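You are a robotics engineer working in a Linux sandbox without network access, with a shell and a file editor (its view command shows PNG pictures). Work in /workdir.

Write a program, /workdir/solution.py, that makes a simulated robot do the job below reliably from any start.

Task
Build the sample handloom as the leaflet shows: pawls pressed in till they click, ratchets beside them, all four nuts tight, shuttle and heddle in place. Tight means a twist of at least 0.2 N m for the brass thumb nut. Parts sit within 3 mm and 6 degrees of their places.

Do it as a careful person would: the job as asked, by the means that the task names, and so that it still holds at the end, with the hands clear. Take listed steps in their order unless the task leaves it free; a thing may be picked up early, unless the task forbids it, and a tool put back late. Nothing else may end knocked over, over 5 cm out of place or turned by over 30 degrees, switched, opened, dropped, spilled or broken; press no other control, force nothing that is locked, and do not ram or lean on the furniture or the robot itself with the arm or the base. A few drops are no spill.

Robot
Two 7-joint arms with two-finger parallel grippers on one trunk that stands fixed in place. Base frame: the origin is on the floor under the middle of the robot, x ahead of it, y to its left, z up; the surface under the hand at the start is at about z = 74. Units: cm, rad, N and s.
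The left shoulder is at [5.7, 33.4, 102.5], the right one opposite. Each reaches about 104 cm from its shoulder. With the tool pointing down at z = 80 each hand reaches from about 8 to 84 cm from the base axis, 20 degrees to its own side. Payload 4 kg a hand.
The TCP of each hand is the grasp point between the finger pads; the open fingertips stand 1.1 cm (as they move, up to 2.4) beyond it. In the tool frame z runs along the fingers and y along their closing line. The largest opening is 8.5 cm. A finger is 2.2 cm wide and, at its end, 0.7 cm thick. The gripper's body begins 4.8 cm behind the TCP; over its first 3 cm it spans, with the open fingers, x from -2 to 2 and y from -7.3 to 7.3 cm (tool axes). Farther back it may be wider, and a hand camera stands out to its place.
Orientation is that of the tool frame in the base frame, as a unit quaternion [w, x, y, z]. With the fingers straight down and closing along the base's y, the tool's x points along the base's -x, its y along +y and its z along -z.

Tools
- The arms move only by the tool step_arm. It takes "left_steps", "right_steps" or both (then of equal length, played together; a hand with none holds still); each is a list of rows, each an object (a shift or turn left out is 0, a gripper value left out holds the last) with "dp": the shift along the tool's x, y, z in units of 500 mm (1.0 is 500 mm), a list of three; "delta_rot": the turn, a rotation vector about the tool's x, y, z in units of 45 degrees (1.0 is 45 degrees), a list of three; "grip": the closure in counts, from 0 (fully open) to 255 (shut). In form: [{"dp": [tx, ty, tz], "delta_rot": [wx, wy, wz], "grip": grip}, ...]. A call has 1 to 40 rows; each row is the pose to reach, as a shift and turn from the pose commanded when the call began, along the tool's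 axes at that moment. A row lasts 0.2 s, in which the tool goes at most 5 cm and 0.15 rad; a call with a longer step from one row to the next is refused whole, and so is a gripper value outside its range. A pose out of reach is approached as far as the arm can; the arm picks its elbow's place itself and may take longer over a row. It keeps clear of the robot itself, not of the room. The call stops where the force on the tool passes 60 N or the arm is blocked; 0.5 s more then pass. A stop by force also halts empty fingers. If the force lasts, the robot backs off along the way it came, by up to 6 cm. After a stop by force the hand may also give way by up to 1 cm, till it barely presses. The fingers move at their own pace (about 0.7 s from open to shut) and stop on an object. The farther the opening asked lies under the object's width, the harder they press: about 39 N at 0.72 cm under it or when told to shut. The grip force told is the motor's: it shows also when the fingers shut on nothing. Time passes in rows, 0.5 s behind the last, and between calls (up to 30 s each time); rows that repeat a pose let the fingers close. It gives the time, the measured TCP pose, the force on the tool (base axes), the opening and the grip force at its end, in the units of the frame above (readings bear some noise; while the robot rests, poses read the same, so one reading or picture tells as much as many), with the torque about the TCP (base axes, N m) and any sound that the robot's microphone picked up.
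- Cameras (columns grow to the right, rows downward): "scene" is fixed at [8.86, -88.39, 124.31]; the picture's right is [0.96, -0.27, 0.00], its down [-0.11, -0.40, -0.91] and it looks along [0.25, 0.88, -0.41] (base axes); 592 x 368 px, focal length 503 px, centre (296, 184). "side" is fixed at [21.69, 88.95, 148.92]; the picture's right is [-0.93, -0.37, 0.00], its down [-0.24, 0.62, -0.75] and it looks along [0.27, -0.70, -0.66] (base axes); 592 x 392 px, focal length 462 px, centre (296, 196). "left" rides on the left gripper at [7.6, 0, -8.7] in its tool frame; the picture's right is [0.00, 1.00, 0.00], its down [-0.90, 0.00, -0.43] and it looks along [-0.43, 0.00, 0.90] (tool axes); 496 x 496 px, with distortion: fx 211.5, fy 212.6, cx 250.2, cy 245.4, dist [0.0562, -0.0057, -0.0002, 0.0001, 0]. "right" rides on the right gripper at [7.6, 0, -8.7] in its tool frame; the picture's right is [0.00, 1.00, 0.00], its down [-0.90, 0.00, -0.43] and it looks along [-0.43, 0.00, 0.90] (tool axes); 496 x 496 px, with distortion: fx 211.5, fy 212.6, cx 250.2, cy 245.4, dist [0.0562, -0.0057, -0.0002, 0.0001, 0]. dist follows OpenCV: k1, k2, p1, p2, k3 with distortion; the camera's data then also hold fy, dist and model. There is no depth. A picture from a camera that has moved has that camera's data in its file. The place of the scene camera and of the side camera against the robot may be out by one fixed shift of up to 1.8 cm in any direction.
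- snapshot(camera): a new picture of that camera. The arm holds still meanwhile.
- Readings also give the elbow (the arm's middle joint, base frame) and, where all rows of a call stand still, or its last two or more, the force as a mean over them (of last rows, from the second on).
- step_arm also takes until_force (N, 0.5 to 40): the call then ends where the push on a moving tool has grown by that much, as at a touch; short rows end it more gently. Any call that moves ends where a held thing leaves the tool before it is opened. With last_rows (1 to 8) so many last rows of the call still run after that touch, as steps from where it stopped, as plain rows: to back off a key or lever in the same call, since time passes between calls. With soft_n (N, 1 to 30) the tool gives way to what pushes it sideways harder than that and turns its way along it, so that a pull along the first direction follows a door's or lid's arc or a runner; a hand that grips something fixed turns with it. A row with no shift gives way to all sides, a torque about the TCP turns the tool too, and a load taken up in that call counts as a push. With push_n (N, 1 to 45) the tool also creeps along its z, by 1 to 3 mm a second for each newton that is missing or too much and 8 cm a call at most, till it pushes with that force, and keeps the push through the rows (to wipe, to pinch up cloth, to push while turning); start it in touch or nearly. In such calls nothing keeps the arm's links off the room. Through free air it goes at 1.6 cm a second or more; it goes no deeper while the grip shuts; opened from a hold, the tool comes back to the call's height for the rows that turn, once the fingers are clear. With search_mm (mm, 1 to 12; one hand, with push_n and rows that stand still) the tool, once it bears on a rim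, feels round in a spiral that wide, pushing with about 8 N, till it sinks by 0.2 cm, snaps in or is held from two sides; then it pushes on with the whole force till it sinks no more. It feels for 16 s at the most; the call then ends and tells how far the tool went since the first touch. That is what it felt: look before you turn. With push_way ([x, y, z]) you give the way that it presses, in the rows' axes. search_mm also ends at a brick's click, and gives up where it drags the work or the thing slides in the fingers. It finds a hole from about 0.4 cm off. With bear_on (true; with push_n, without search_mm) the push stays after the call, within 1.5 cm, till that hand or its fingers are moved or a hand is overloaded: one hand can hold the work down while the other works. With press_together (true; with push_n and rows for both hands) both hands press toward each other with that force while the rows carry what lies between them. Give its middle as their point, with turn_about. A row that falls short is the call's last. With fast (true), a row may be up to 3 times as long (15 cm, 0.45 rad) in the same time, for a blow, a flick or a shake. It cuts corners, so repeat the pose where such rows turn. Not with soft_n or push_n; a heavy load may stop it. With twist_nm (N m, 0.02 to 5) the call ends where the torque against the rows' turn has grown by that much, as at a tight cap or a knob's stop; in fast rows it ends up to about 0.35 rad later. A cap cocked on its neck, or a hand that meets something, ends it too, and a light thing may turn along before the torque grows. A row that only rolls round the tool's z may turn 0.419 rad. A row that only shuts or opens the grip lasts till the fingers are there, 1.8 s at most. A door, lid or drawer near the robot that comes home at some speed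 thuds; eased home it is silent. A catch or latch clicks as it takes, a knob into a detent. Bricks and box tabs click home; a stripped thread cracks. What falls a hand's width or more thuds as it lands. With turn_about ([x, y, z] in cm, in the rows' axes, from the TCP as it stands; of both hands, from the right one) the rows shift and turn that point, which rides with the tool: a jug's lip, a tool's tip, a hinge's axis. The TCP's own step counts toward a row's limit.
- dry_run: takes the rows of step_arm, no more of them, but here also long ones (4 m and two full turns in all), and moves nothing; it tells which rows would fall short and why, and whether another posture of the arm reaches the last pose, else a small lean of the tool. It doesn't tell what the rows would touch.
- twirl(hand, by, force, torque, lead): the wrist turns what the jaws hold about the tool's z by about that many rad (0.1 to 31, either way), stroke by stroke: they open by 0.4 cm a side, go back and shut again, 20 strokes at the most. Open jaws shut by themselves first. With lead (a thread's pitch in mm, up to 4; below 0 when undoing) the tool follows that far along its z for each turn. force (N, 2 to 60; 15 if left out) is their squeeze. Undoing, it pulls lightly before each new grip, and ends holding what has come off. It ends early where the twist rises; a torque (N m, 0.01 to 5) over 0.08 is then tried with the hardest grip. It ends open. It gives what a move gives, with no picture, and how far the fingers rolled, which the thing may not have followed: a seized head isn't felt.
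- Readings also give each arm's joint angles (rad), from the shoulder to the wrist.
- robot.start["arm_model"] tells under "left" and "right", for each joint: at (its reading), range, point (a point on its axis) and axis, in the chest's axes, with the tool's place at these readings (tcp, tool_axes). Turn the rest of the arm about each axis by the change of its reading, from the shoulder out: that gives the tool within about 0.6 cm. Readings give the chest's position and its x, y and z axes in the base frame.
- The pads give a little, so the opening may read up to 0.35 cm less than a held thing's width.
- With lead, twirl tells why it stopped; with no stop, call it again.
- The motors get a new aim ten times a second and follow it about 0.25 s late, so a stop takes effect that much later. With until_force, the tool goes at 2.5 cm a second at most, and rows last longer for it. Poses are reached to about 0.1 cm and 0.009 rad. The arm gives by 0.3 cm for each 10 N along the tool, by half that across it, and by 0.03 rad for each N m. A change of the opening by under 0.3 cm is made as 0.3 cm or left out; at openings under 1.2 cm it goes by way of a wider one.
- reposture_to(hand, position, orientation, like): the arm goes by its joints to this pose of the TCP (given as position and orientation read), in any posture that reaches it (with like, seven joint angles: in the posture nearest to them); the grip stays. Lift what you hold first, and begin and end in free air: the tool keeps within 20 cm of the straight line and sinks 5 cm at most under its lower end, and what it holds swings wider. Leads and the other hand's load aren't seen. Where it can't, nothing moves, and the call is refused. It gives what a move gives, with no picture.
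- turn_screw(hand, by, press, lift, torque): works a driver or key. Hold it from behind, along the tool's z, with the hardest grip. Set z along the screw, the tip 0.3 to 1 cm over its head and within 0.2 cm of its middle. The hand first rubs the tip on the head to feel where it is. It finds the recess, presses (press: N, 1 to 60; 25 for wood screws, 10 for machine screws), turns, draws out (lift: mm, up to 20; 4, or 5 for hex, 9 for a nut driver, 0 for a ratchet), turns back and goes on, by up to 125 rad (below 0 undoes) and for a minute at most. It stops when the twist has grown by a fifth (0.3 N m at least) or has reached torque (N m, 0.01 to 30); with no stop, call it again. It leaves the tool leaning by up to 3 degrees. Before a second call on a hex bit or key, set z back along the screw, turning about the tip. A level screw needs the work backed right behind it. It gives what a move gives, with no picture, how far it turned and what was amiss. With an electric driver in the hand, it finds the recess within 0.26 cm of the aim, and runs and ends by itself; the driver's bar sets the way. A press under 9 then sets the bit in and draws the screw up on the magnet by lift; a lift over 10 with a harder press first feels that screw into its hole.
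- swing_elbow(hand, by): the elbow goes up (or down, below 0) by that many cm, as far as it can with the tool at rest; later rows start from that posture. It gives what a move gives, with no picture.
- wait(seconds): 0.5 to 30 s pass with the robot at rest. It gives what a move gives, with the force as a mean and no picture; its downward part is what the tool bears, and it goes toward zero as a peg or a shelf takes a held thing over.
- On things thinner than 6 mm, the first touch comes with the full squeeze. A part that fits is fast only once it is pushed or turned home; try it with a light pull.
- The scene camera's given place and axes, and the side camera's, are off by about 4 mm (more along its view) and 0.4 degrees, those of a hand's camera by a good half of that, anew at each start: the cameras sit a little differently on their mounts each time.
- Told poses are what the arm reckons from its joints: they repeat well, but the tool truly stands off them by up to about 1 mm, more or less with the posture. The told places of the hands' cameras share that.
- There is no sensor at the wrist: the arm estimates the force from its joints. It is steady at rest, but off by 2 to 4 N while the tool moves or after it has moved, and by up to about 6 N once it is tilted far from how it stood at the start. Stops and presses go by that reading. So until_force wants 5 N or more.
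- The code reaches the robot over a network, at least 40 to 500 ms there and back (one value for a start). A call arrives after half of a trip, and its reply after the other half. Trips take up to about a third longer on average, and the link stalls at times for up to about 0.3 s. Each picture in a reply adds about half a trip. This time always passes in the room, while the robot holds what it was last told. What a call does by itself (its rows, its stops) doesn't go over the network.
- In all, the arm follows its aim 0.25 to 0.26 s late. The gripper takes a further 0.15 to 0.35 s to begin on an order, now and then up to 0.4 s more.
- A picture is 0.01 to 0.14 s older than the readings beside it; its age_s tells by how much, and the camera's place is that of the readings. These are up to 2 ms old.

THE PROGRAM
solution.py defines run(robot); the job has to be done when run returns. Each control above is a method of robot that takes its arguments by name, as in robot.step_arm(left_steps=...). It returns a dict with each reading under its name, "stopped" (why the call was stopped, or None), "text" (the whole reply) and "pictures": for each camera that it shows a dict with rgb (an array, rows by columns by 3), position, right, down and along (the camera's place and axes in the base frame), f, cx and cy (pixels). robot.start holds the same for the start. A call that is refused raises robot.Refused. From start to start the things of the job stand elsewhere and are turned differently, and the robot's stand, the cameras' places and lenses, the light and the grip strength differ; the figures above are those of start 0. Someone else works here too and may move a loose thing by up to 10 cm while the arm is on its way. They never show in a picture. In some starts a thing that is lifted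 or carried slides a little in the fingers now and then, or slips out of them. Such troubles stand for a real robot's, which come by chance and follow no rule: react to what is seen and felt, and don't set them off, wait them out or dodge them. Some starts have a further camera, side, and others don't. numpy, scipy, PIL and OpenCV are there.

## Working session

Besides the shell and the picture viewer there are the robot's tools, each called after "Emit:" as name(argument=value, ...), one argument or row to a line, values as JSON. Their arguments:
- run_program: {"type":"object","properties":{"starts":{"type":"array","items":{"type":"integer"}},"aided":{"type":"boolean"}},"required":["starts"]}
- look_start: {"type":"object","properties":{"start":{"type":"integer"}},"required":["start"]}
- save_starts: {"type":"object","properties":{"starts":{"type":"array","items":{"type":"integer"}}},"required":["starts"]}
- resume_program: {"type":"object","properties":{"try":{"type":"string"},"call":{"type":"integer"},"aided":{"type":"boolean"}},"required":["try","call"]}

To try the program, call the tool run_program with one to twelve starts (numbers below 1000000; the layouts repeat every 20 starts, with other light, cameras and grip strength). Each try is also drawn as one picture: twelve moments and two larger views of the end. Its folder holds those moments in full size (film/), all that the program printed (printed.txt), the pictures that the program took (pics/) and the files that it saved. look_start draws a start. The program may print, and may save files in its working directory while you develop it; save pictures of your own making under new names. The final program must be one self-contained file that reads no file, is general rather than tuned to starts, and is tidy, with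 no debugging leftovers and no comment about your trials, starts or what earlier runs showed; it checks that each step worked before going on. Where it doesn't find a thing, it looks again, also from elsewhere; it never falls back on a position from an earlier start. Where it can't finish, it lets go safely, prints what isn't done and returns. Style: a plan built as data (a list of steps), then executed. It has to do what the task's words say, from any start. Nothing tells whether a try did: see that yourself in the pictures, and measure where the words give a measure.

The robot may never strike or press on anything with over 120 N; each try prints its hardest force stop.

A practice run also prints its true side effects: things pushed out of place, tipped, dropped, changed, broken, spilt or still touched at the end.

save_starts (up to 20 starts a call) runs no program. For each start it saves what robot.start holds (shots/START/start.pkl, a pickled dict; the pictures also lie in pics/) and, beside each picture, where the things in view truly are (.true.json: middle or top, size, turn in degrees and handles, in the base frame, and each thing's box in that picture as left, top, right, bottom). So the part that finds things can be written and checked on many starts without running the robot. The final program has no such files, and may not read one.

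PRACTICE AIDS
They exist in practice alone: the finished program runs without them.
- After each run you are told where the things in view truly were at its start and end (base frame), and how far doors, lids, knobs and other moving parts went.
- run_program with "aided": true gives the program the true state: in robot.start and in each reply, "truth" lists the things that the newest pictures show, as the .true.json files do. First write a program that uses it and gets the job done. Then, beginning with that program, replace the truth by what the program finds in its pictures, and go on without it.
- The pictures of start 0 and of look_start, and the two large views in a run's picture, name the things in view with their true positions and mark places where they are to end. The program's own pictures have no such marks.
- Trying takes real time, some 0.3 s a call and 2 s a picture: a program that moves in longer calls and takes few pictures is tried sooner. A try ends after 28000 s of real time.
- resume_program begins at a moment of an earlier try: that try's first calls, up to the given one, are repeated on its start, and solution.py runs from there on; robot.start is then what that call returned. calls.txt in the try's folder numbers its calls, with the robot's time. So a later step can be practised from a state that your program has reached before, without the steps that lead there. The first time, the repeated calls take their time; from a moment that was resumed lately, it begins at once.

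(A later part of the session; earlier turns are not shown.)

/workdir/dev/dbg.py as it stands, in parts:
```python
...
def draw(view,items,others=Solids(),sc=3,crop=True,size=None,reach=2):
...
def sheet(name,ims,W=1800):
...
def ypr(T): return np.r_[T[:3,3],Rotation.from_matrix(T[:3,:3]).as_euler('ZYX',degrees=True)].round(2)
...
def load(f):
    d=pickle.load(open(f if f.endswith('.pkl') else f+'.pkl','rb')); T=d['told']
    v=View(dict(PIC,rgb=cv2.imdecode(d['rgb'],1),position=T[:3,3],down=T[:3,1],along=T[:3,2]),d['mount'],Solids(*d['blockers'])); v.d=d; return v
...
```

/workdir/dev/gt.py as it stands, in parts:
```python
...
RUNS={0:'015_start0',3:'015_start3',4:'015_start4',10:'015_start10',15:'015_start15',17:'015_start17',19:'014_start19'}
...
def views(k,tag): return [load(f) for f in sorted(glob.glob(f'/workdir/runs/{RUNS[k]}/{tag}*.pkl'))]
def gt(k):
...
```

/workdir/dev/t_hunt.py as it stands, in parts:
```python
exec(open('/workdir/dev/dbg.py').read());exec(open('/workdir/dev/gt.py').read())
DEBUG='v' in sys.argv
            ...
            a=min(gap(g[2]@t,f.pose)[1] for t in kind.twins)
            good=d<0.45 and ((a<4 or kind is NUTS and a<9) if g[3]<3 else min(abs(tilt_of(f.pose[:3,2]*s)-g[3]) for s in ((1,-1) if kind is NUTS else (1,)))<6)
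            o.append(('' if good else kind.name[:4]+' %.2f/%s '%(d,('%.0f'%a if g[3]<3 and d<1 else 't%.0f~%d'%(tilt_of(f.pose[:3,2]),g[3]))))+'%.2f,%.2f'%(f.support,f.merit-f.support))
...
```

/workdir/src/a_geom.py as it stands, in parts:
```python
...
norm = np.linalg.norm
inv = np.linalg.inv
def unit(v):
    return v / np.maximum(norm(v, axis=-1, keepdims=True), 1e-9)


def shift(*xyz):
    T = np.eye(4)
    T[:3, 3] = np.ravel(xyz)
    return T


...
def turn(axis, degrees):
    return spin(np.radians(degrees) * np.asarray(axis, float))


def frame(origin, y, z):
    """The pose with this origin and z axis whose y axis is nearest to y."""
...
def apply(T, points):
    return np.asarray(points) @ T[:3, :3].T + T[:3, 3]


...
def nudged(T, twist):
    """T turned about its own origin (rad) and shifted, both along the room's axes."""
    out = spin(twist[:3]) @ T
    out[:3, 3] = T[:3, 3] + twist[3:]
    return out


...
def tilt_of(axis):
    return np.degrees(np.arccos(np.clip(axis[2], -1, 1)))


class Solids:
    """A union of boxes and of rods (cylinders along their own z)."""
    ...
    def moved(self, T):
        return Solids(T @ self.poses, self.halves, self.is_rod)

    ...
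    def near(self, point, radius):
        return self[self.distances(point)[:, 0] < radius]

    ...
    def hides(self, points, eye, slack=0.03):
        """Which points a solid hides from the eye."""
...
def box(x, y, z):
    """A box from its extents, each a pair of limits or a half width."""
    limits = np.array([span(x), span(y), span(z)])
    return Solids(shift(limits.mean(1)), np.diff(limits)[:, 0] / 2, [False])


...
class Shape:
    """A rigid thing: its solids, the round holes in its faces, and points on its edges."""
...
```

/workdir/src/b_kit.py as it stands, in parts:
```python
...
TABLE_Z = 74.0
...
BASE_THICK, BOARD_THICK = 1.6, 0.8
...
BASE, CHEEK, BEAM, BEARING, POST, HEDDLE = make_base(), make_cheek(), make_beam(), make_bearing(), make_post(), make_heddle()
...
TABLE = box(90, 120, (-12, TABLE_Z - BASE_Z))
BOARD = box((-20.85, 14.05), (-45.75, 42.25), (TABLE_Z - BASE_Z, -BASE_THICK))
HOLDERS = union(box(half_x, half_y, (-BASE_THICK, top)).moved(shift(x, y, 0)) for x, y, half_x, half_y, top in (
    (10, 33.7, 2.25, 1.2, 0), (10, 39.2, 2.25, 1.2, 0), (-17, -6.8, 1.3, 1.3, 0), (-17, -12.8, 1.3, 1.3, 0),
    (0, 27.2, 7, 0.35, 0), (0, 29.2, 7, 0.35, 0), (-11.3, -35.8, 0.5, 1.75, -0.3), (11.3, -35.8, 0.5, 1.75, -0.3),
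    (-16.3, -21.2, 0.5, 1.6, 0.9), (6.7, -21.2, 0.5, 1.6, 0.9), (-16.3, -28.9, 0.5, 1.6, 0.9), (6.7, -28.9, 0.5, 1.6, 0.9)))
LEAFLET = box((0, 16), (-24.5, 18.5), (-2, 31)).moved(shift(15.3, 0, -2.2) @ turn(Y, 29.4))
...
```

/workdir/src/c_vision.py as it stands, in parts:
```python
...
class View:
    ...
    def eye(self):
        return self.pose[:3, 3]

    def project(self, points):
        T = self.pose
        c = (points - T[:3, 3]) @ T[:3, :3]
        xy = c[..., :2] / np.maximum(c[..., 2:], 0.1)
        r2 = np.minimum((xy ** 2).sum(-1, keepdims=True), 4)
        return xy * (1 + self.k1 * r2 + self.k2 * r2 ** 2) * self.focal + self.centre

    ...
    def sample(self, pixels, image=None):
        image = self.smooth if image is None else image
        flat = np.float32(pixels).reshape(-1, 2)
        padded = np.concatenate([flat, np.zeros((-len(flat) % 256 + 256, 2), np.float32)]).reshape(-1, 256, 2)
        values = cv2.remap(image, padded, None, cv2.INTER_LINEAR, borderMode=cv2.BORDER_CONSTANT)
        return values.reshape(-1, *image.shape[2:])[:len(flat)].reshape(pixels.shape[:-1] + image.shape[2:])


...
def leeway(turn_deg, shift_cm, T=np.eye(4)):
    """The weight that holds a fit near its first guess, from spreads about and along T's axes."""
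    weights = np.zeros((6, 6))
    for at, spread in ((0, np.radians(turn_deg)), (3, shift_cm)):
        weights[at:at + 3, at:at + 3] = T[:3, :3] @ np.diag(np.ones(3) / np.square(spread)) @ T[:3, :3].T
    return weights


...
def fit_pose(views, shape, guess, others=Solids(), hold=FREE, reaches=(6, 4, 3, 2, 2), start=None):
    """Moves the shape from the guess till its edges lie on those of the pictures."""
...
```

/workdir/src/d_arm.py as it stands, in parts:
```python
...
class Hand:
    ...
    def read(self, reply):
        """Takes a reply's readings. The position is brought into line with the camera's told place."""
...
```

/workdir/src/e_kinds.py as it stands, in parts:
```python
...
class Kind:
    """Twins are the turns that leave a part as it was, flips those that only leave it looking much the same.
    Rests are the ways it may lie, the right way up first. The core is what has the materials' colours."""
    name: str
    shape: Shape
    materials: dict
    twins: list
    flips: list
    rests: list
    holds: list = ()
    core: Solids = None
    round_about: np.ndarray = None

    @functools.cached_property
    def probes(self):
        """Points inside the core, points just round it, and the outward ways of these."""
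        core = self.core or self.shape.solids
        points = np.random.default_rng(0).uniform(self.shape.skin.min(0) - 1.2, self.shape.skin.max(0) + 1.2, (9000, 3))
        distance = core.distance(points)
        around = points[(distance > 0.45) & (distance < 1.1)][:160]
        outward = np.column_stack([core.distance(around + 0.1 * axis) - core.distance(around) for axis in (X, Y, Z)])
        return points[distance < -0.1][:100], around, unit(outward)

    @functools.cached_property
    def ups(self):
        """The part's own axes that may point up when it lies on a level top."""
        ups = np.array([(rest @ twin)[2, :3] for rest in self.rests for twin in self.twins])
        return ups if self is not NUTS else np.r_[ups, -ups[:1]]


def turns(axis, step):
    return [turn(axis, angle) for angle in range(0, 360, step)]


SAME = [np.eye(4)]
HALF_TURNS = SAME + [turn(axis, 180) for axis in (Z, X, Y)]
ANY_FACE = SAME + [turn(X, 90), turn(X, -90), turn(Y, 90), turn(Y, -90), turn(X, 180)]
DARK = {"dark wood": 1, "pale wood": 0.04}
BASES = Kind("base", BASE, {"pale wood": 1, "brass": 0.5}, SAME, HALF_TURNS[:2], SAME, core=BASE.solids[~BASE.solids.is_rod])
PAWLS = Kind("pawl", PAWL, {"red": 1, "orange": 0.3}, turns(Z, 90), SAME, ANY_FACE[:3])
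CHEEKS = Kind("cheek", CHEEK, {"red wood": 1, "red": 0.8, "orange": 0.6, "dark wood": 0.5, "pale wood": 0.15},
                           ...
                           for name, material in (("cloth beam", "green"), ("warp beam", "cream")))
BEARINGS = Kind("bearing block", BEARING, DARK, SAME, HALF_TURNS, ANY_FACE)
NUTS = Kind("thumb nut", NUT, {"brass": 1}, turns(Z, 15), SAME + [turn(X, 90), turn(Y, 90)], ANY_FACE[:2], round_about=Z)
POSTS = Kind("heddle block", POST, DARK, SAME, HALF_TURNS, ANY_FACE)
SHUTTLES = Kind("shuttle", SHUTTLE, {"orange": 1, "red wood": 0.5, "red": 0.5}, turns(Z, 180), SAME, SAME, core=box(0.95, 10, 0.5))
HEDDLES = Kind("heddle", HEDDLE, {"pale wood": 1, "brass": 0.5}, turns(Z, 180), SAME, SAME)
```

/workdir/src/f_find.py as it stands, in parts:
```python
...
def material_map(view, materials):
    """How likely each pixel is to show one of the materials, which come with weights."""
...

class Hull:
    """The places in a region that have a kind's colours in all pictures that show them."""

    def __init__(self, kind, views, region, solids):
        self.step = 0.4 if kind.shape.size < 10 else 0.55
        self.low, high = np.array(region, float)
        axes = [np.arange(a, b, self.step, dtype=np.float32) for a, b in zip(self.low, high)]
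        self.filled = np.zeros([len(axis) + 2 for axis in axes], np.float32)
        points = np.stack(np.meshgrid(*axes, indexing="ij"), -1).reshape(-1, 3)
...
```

```bash
cd /workdir && python3 - <<'E'
s=open('src/f_find.py').read()
a=s.index('class Hull:')
s=s[:a]+'''def placed(poses, points):
    return points @ poses[:, :3, :3].transpose(0, 2, 1) + poses[:, None, :3, 3]


def awkwardness(kind, poses):
    """How far poses are from lying low and level."""
    raised = np.clip(placed(poses, kind.inside)[..., 2].min(1) - TABLE_Z - BOARD_THICK - 0.3, 0, 1.5)
    return 0.4 * raised + np.arccos(np.clip((poses[:, 2, :3] @ kind.ups.T).max(1), 0.95, 1))


def search_pose(kind, score, spots, chance):
    """The best score and its pose, from random tries that cover the spots and are improved round by round."""
    count, size = len(spots), kind.shape.size
    poses = np.array(kind.rests)[chance.integers(-1, len(kind.rests), count).clip(0)]
    poses[:, :3, :3] = Rotation.from_euler("z", chance.uniform(0, 7, (count, 1))).as_matrix() @ poses[:, :3, :3]
    poses[:, :3, 3] = spots - np.einsum("nij,nj->ni", poses[:, :3, :3], chance.choice(kind.inside, count))
    for keep, spread in zip((100, 80, 60, 40, 30, 20, 12, 8, 5, 3, 2), np.geomspace(0.3 * size + 0.6, 0.2, 11)):
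        scores = score(kind, poses).reshape(count, -1)
        best = np.argsort(-scores.max(1))[:keep]
        poses = np.repeat(poses.reshape(count, -1, 4, 4)[best, scores.argmax(1)[best]], 700 // keep, axis=0)
        steps = chance.normal(0, spread, (len(poses), 6)) * chance.random((len(poses), 6)) ** 2 * (1, 1, 1.5, 1, 1, 0.7)
        steps[::700 // keep], count = 0, keep
        poses[:, :3, :3] = Rotation.from_rotvec(steps[:, :3] / size).as_matrix() @ poses[:, :3, :3]
        poses[:, :3, 3] += steps[:, 3:]
    scores = score(kind, poses)
    return scores.max(), poses[scores.argmax()]


class Hull:
    """The places in a region that have a kind's colours in all pictures that show them."""

    def __init__(self, kind, views, region, solids):
        self.step = 0.4 if kind.small else 0.55
        self.low, high = np.array(region, float)
        axes = [np.arange(a, b, self.step, dtype=np.float32) for a, b in zip(self.low, high)]
        self.filled = np.zeros([len(axis) + 2 for axis in axes], np.float32)
        points = np.stack(np.meshgrid(*axes, indexing="ij"), -1).reshape(-1, 3)
        maps = [material_map(view, kind.materials) for view in views]
        votes = [np.float32((image > 0.3) - 1.5 * (view.likelihoods["felt"] > 0.9)) for view, image in zip(views, maps)]
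        kept, values = [], []
        for batch in np.array_split(points, len(points) // 20000 + 1):
            batch = batch[sum(view.sample(view.project(batch), vote) for view, vote in zip(views, votes)) > 1.2]
            total, seen = np.zeros((2, len(batch)))
            for view, image in zip(views, maps):
                shows = view.shows(batch, solids)
                total += shows * np.log(0.12 + view.sample(view.project(batch), image))
                seen += shows
            value = np.clip(np.exp(total / np.maximum(seen, 1)) - 0.12, 0, 1) * seen ** 2 / (seen ** 2 + 1)
            kept.append(batch[value > 0.08])
            values.append(value[value > 0.08])
        self.points = np.concatenate(kept)
        self.filled.flat[self.cells(self.points)] = np.concatenate(values)

    def cells(self, points):
        index = ((points - self.low) / self.step + 1.5).astype(int)
        return np.ravel_multi_index(np.moveaxis(index, -1, 0), self.filled.shape, mode="clip")

    def at(self, points):
        return self.filled.ravel()[self.cells(points)]

    def score(self, kind, poses):
        """How well the kind fills the hull in each pose and leaves none of it at its sides."""
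        around = kind.surface[0] + 0.8 * kind.surface[1]
        beside = np.abs(poses[:, 2, :3] @ kind.surface[1].T) < 0.75
        left_over = (self.at(placed(poses, around)) * beside).sum(1) / beside.sum(1)
        return self.at(placed(poses, kind.inside)).mean(1) - 0.8 * left_over - 0.2 * awkwardness(kind, poses)

    def spots(self, count, chance, near=None):
        weights = np.float64(self.at(self.points)) ** 3
        if near is not None:
            weights *= np.exp(-(norm(self.points - near, axis=1) / 2) ** 2)
        return chance.choice(self.points, count, p=weights / weights.sum())

    def erase(self, kind, pose):
        """Empties the hull round a part and for a little way over it."""
        solids = kind.shape.solids.moved(pose)
        inside = np.min([solids.distance(self.points - lift * Z) for lift in (0, 1, 2)], axis=0) < 0.6
        self.filled.flat[self.cells(self.points[inside])] = 0
        self.points = self.points[~inside]


class Patches:
    """The pictures round one place, as how much each spot speaks for a kind's colours."""
    SIDE, CELL = 80, 0.16

    def __init__(self, kind, views, centre, solids, taken):
        self.patches = []
        grid = (np.moveaxis(np.indices((self.SIDE, self.SIDE)), 0, -1).reshape(-1, 2) - (self.SIDE - 1) / 2) * self.CELL
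        for view in views:
            T, distance = frame(view.eye, Y, centre - view.eye), norm(centre - view.eye)
            rays = np.c_[grid / distance, np.ones(len(grid))] @ T[:3, :3].T
            points = view.eye + rays * (centre[2] + 0.5 - view.eye[2]) / np.minimum(rays[:, 2:], -0.1)
            values = view.sample(view.project(points), material_map(view, kind.materials)) - 0.35
            values[~view.shows(points, solids) | taken.hides(points + 4 * rays, view.eye, -0.1)] = 0
            self.patches.append((inv(T), distance, np.pad(values.reshape(self.SIDE, -1)[1:-1, 1:-1], 1, constant_values=-0.3)))

    def score(self, kind, poses):
        """The area that the kind's silhouette explains in each pose."""
        points, normals, area = kind.surface
        total = 0
        for T, distance, values in self.patches:
            seen = T @ poses
            p = placed(seen, points)
            cells = np.clip(p[..., :2] / p[..., 2:] * distance / self.CELL + self.SIDE / 2, 0, self.SIDE - 1).astype(int)
            total += (values[cells[..., 0], cells[..., 1]] * np.maximum(-seen[:, 2, :3] @ normals.T, 0)).mean(1)
        return area * (total / len(self.patches) - 0.03 * awkwardness(kind, poses))


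def clearest(views, shape, T, solids, count=5):
    """The pictures that show most of a shape."""
    skin = apply(T, shape.skin[::len(shape.skin) // 40 + 1])
    merits = np.array([view.shows(skin, solids).mean() / norm(view.eye - T[:3, 3]) for view in views])
    return [views[i] for i in np.argsort(-merits)[:count] if merits[i] >= 0.4 * merits.max()]


def levelled(kind, T):
    """The nearest pose in which the kind lies as it would on a level top, and how far off that is."""
    up = T[:3, :3] @ kind.ups[np.argmax(kind.ups @ T[2, :3])]
    return nudged(T, np.r_[unit(np.cross(up, Z)) * np.radians(tilt_of(up)), 0, 0, 0]), tilt_of(up)


def settle(kind, views, guess, solids):
    """Fits a part near the guess, freely and as lying level, in each turn in which it looks much the same."""
    fits = []
    for flip in kind.flips:
        start = guess @ flip
        fits.append(fit_pose(views, kind.shape, start, solids, leeway(8, 1), (5, 4, 3, 2, 2)))
        level, off = levelled(kind, start)
        if off < 25:
            fits.append(fit_pose(views, kind.shape, level, solids, leeway((0.1, 0.1, 15), 1), (5, 4, 3, 2, 2)))
            fits[-1].merit = 0.04 + 0.02 * (tilt_of(level[:3, 2]) < 30)
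    return max(fits, key=lambda fit: fit.support + fit.merit)


def hunt(wanted, views, region, solids):
    """Finds parts of one colour in a region, given as its lowest and highest corner. Wanted lists their kinds."""
    hull, chance = Hull(wanted[0], views, region, solids), np.random.default_rng(len(views))
    wanted, found, taken = list(wanted), [], Solids()
    for _ in range(len(wanted) + 4):
        if not wanted or len(hull.points) < 20:
            break
        kind = wanted[0]
        filling, pose = search_pose(kind, hull.score, hull.spots(3000, chance), chance)
        if filling < 0.03:
            break
        others = (solids + taken).near(pose[:3, 3], 30)
        best = clearest(views, kind.shape, pose, others)
        options = [(filling, pose, kind)]
        if kind.small:
            patches = Patches(kind, best, pose[:3, 3], solids, taken)
            options = [(*search_pose(kind, patches.score, hull.spots(1500, chance, pose[:3, 3]), chance), kind)
                       for kind in dict.fromkeys(wanted)]
            options.sort(key=lambda option: -option[0])
        for score, guess, kind in options:
            fit = settle(kind, best, guess, others)
            filling = hull.at(apply(fit.pose, kind.inside)).mean()
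            if DEBUG: print('    ', kind.name, ypr(guess), '%.2f ->' % score, ypr(fit.pose), '%.2f %.2f' % (filling, fit.support), fit.count)
            if fit.support > 0.42 and filling > 0.15:
                fit.merit = fit.support + filling
                wanted.remove(kind)
                found.append((kind, fit))
                pose = fit.pose
                taken += kind.shape.solids.moved(pose)
                break
        hull.erase(kind, pose)
    return found
DEBUG=False
'''
open('src/f_find.py','w').write(s)
s=open('src/e_kinds.py').read()
a=s.index('    @functools.cached_property');b=s.index('def turns')
s=s[:a]+'''    def __post_init__(self):
        core = self.core or self.shape.solids
        extent = core.skin(2)
        low, high = extent.min(0) - 0.3, extent.max(0) + 0.3
        points = np.random.default_rng(0).uniform(low, high, (12000, 3))
        distance = core.distance(points)
        self.inside = points[distance < -0.1][:100]
        rind = np.abs(distance) < 0.1
        area = rind.mean() * np.prod(high - low) / 0.2
        rind = points[rind][:200]
        normals = unit(np.column_stack([core.distance(rind + 0.01 * axis) - core.distance(rind) for axis in (X, Y, Z)]))
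        self.surface = rind, normals, area
        self.ups = np.array([(rest @ twin)[2, :3] for rest in self.rests for twin in self.twins])
        self.small = self.shape.size < 10


'''+s[b:]
s=s.replace('turns(Z, 90), SAME, ANY_FACE[:3])','turns(Z, 90), turns(Z, 30)[:3], ANY_FACE[:2])')
s=s.replace('DARK, SAME, HALF_TURNS, ANY_FACE)\nNUTS','DARK, SAME, HALF_TURNS, ANY_FACE, core=box(2.9, 1, 0.7))\nNUTS')
s=s.replace('POST, DARK, SAME, HALF_TURNS, ANY_FACE)','POST, DARK, SAME, HALF_TURNS[:2], ANY_FACE, core=box(1.8, 1, (-1.4, 2.7)) + box(1.15, 0.45, (-2.7, -1.3)))')
s=s.replace('turns(Z, 15), SAME + [turn(X, 90), turn(Y, 90)], ANY_FACE[:2]','turns(Z, 15) + [turn(X, 180) @ T for T in turns(Z, 15)], SAME, ANY_FACE[:2]')
s=s.replace('HEDDLE, {"pale wood": 1, "brass": 0.5}, turns(Z, 180), SAME, SAME)','HEDDLE, {"grey": 1, "cream": 1, "dark wood": 0.6, "pale wood": 0.15}, turns(Z, 180), SAME, SAME, core=box(0.5, 10.15, 3))')
open('src/e_kinds.py','w').write(s)
E
sed -i 's/good=d<0.45 and/good=(d<0.6 or kind is NUTS and d>4) and (kind is NUTS and d>4 or/; s/else (1,)))<6)/else (1,)))<6))/; s/or ((a<4/or ((a<4/' dev/t_hunt.py; OMP_NUM_THREADS=1 python3 dev/t_hunt.py
```

```text
0 base (array([-0.34,  0.04,  0.34, -0.16, -0.04,  0.  ]), '0.81 1.66') 0.8s
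   heddle   MISSING  3.6s   cheek     0.82,0.76 | chee 0.96/176 0.55,0.67 1.1s   heddle b MISSING 0.75,0.74 | hedd 20.46/t90~90 0.49,0.23 | 0.68,0.63 | 0.70,0.60 | 0.83,0.54 8.8s
   cloth be  0.69,0.93 1.2s   warp bea  0.72,0.87 0.6s   shuttle   0.62,0.86 0.3s   pawl      0.73,0.73 | pawl 0.16/6 0.71,0.66 1.4s   thumb nu MISSING thum 0.31/90 0.46,0.39 | thum 0.25/90 0.50,0.36 4.1s
3 base (array([ 0.13,  0.45, -0.09,  0.15, -0.27,  0.23]), '0.82 1.71') 0.9s
   heddle   MISSING  3.4s   cheek     0.53,0.72 | 0.68,0.65 1.0s   heddle b MISSING 0.64,0.87 | hedd 25.58/t90~7 0.47,0.42 | hedd 1.39/t180~0 0.55,0.66 | 0.65,0.67 | 0.59,0.58 7.5s
   cloth be  0.53,0.92 1.4s   warp bea  0.70,0.91 0.6s   shuttle   0.57,0.91 0.3s   pawl      pawl 0.22/8 0.60,0.69 | 0.69,0.56 1.5s   thumb nu MISSING thum 0.17/t90~10 0.50,0.69 | 0.50,0.53 3.7s
4 base (array([-0.1 ,  0.18,  0.16,  0.3 , -0.27,  0.11]), '0.82 1.71') 0.8s
   heddle   MISSING  3.5s   cheek     0.82,0.75 | 0.82,0.67 1.1s   heddle b MISSING 0.78,0.75 | hedd 11.11/t90~0 0.49,0.39 | 0.74,0.56 | 0.74,0.58 8.5s
   cloth be  0.61,0.95 1.4s   warp bea  0.72,0.93 0.6s   shuttle   0.57,0.87 0.3s   pawl      0.72,0.65 | pawl 0.11/17 0.62,0.65 1.4s   thumb nu MISSING 0.50,0.58 3.5s
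10 base (array([-0.22, -0.19,  0.33,  0.09, -0.04, -0.15]), '0.82 1.72') 0.9s
   heddle    hedd 1.53/t1~0 0.47,0.58 2.4s   cheek     0.78,0.74 | 0.77,0.62 1.0s   heddle b MISSING 0.78,0.88 | 0.76,0.89 | 0.75,0.75 | 0.78,0.74 8.8s
   cloth be  0.77,0.94 1.4s   warp bea  0.71,0.93 0.6s   shuttle   0.71,0.86 0.3s   pawl      0.78,0.70 | 0.72,0.70 1.4s   thumb nu MISSING thum 0.48/82 0.51,0.53 | 0.69,0.63 3.8s
15 base (array([-0.32,  0.15, -0.53, -0.04,  0.1 ,  0.11]), '0.80 1.59') 0.9s
   heddle   MISSING  3.2s   cheek     0.81,0.82 | 0.84,0.70 1.0s   heddle b MISSING 0.79,0.85 | 0.78,0.85 | 0.78,0.78 | 0.69,0.64 8.9s
   cloth be  0.73,0.92 1.4s   warp bea  0.75,0.93 0.6s   shuttle   0.61,0.90 0.3s   pawl      pawl 0.24/5 0.72,0.62 | pawl 0.20/4 0.80,0.54 1.2s   thumb nu MISSING 0.45,0.66 | 0.42,0.66 | thum 0.14/90 0.43,0.68 3.7s
17 base (array([ 0.24, -0.01, -0.15,  0.12, -0.05,  0.08]), '0.88 1.78') 1.0s
   heddle   MISSING  3.4s   cheek     0.83,0.77 | 0.83,0.67 1.0s   heddle b MISSING 0.80,0.80 | 0.83,0.83 | 0.79,0.81 | 0.72,0.56 7.8s
   cloth be  0.74,0.95 1.4s   warp bea  0.77,0.93 0.6s   shuttle   0.65,0.90 0.3s   pawl      0.72,0.70 | 0.62,0.58 1.4s   thumb nu MISSING 0.43,0.74 | 0.53,0.66 | thum 0.41/t63~44 0.52,0.64 2.5s
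19 base (array([-0.05,  0.16, -0.03, -0.24,  0.08,  0.06]), '0.82 1.72') 0.8s
   heddle   MISSING  3.4s   cheek     0.82,0.77 | 0.80,0.66 1.3s   heddle b MISSING bear 0.52/t0~37 0.49,0.71 | 0.70,0.60 | 0.61,0.68 11.4s
   cloth be  0.57,0.94 1.3s   warp bea  0.65,0.94 0.6s   shuttle   0.59,0.87 0.3s   pawl      0.65,0.61 | pawl 0.14/5 0.60,0.59 1.5s   thumb nu MISSING  3.3s
```

```bash
cd /workdir && OMP_NUM_THREADS=1 python3 dev/t_hunt.py 15 v | grep -v -E "^ +(cheek|pawl|cloth|warp|shuttle) \[" | cut -c1-150 | head -40; cat > /tmp/a.py <<'E'
exec(open('/workdir/dev/dbg.py').read());exec(open('/workdir/dev/gt.py').read())
k=15;G=gt(k);ims=[]
for n,kind,h in (('post',POSTS,'l'),('nut',NUTS,'r')):
  V=views(k,'cal'+h)+views(k,'sur'+h);sol=(TABLE+BOARD+HOLDERS+LEAFLET+BASE.solids).moved(shift(V[0].d['C']))
  for g in G:
    if g[0]!=n: continue
    b=clearest(V,kind.shape,g[2],sol);P=Patches(kind,b,g[2][:3,3],sol,Solids())
    print(n,P.score(kind,np.array([g[2],g[2]@turn(X,90)])),kind.surface[2],len(kind.surface[0]))
    ims.append(np.hstack([cv2.resize(np.uint8((p[2]+0.35)*255),None,fx=2,fy=2) for p in P.patches])[...,None].repeat(3,2))
sheet('a',ims,1700)
E
python3 /tmp/a.py
```

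```text
     base [64.11 12.19 76.34 -1.29  0.52  0.59] 0.70 -> [64.18 12.45 75.87 -0.04  0.1   0.11] 0.79 0.80 1899
15 base (array([-0.32,  0.15, -0.53, -0.04,  0.1 ,  0.11]), '0.80 1.59') 0.9s
     heddle [ 83.19  31.37  77.01 -91.13  -1.41  -0.35] 0.48 -> [ 83.26  31.26  77.29 -90.52  -4.95   0.47] 0.59 0.38 500
     heddle [  80.15   24.72   76.23 -179.36  -11.8     5.52] 0.45 -> [  80.11   24.73   76.23 -178.67    0.      0.  ] 0.53 0.22 518
     heddle [ 64.47  40.4   77.82 -92.07  -3.04   0.44] 0.47 -> [ 64.61  40.34  77.64 -91.73  -0.02  -0.01] 0.62 0.40 643
     heddle [ 82.86  26.64  82.45 179.28  -1.96  -5.31] 0.39 -> [ 82.81  26.57  82.57 179.17  -0.01  -0.  ] 0.63 0.12 446
     heddle [  79.62   26.96   77.38 -173.65   26.59   13.18] 0.41 -> [  79.54   27.02   77.54 -173.58   26.99   12.68] 0.62 0.22 696
   heddle   MISSING  3.3s     cheek [64.57 29.69 77.17  0.28  1.29  1.87] 0.67 -> [64.57 29.99 77.39  0.03 -0.   -0.03] 0.82 0.81 1234
   cheek     0.81,0.82 | 0.84,0.70 1.0s     heddle block [  56.73   54.3    75.27 -102.17  -47.45 -124.17] 6.87 -> [ 56.76  54.34  75.31  74.71  50.31
     bearing block [  56.95   54.07   75.4   -46.04    0.34 -179.51] 6.87 -> [ 56.93  54.1   75.62 -49.41  -0.02  -0.01] 0.85 0.79 421
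     bearing block [  46.     31.65   75.48  -45.01    0.99 -178.5 ] 6.49 -> [ 46.    31.67  75.66 134.2    0.01  -0.01] 0.85 0.78 447
     bearing block [  65.61   45.93   75.67    1.79   -0.32 -178.95] 7.85 -> [65.58 45.99 75.6   0.03 -0.   -0.01] 0.78 0.78 440
     heddle block [ 59.41  45.07  76.81  89.97 -82.55 -37.35] 5.09 -> [  59.39   45.03   76.84 -178.21   89.99  -51.65] 0.54 0.30 568
     bearing block [ 58.55  43.69  75.87  52.2   -5.3  177.83] 3.97 -> [58.62 43.64 75.78 51.78  0.01 -0.  ] 0.43 0.38 441
     heddle block [ 79.54  51.08  76.65 -67.05 -85.41 -50.55] 5.19 -> [ 79.56  51.03  76.71  32.32  89.99 -31.67] 0.59 0.33 423
     bearing block [  79.71   51.69   76.46 -116.33   52.4   156.19] 3.98 -> [  79.73   51.7    76.72 -111.66   58.15  -12.73] 0.64 0.39 350
     bearing block [  49.9    41.94   75.85  -77.13   -1.63 -174.51] 5.69 -> [ 49.91  41.82  75.63 -79.16   0.     0.  ] 0.64 0.69 443
     heddle block [ 79.56  50.97  76.77 -85.98 -85.08 -30.94] 5.24 -> [ 79.6   51.    76.76  23.57  89.99 -41.38] 0.19 0.35 422
     heddle block [ 59.45  45.03  76.85 103.31 -83.93 -51.77] 5.02 -> [  59.46   44.98   77.07 -101.4    89.99   25.93] 0.15 0.29 567
     heddle block [  58.82   43.9    77.86   22.64  -17.87 -151.11] 4.99 -> [  58.83   43.9    77.68 -157.85   17.92  150.34] 0.00 0.26 421
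     heddle block [76.91 24.47 74.2  13.36 -0.36 -0.16] 0.52 -> [  76.84   24.6    74.32 -170.68    0.      0.  ] 0.03 0.26 262
   heddle b MISSING 0.79,0.85 | 0.78,0.85 | 0.78,0.78 | 0.69,0.64 8.9s
     cloth beam [ 59.48 -16.7   76.7  -90.53   0.37   3.36] 0.90 -> [ 59.51 -16.71  77.18  90.03   0.    -0.04] 0.92 0.73 851
   cloth be  0.73,0.92 1.4s     warp beam [59.92 -9.04 76.86 90.13 -0.1  -0.36] 0.88 -> [59.55 -9.01 77.21 90.1   0.   -0.05] 0.93 0.75 901
   warp bea  0.75,0.93 0.6s     shuttle [ 64.64 -23.61  76.4   90.27   0.02  -4.15] 0.87 -> [ 64.38 -23.62  76.28  90.05   0.01  -0.01] 0.90 0.61 1007
   shuttle   0.61,0.90 0.3s     pawl [  46.98    5.28   77.96 -114.21    2.26   -2.14] 0.94 -> [ 47.31   5.37  77.92 -95.2    0.    -0.  ] 0.62 0.72 2
   pawl      pawl 0.24/5 0.72,0.62 | pawl 0.20/4 0.80,0.54 1.2s     thumb nut [ 68.85 -30.18  75.9  -36.06  58.73  44.31] 2.64 -> [ 68.87 -30.11  76.0
     thumb nut [ 76.85 -32.86  75.77 -31.37  53.6   45.64] 2.69 -> [ 76.88 -32.82  75.65   4.27  60.    90.01] 0.66 0.42 237
     thumb nut [  54.26  -30.91   76.01 -109.66   44.5    87.87] 2.53 -> [  54.24  -30.92   75.86 -112.36   45.     90.  ] 0.67 0.40 261
     thumb nut [ 58.86 -35.25  74.92 -90.7   60.15  90.1 ] 2.86 -> [ 58.84 -35.23  74.79 -88.96  60.    90.  ] 0.68 0.43 245
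     thumb nut [56.86  0.86 75.51 11.45  0.03  0.05] 0.03 -> [56.86  0.86 75.51 11.45  0.    0.  ] 0.00 0.00 0
     thumb nut [ 76.78 -32.82  75.6  113.52   2.62   0.37] 0.31 -> [ 76.74 -32.66  75.66 113.52   0.     0.  ] 0.00 0.72 148
     thumb nut [ 71.08   0.52  75.85 -81.76 -15.13  90.25] 0.02 -> [ 71.11  -0.    76.   -89.15 -15.    90.  ] 0.00 0.25 154
     thumb nut [ 58.78 -35.21  75.17 153.84   0.5    0.04] 0.11 -> [ 58.81 -35.2   74.81 153.83   0.     0.01] 0.00 0.75 232
   thumb nu MISSING 0.45,0.66 | 0.42,0.66 | thum 0.14/90 0.43,0.68 3.7s
post [4.004 0.929] 66.885 200
post [2.968 2.094] 66.885 200
nut [1.671 1.049] 23.18506666666667 200
nut [2.092 1.735] 23.18506666666667 200
```

View /workdir/v/a.png

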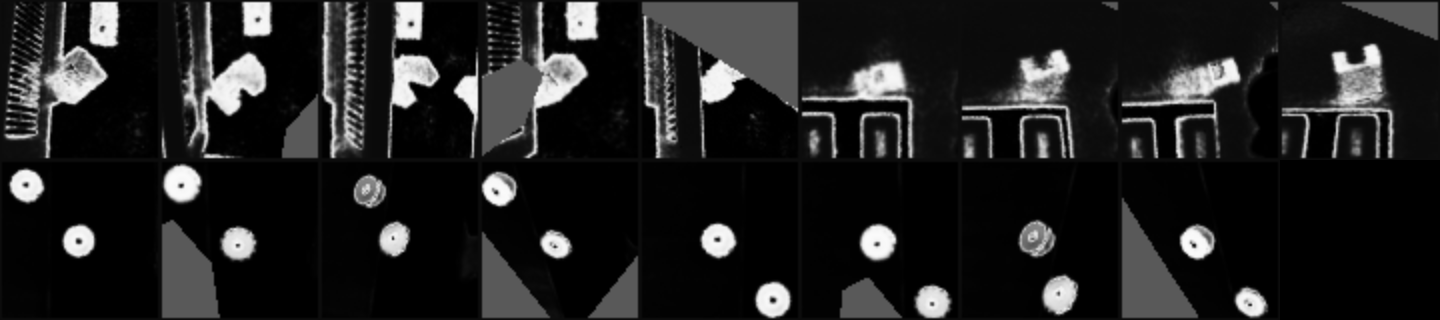

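```bash
cd /workdir && cat > /tmp/a.py <<'E'
exec(open('/workdir/dev/dbg.py').read());exec(open('/workdir/dev/gt.py').read())
ims=[]
RAGS=box((7,32),(45,68),(-2.4,1.5))+box((9,32),(-48.5,-70),(-2.4,1))
for k,f in ((15,'surl22'),(15,'surl23'),(15,'surr12'),(15,'surr13'),(15,'calr04'),(15,'call14'),(0,'surl22'),(0,'surr13')):
    v=load(f'/workdir/runs/{RUNS[k]}/{f}');T=shift(v.d['C'])
    ims.append(draw(v,[(Shape(s,step=0.7),T) for s in (LEAFLET,HOLDERS,RAGS,BOARD)],sc=1,crop=False))
sheet('a',ims,2000)
E
python3 /tmp/a.py
```

```text
(no output)
```

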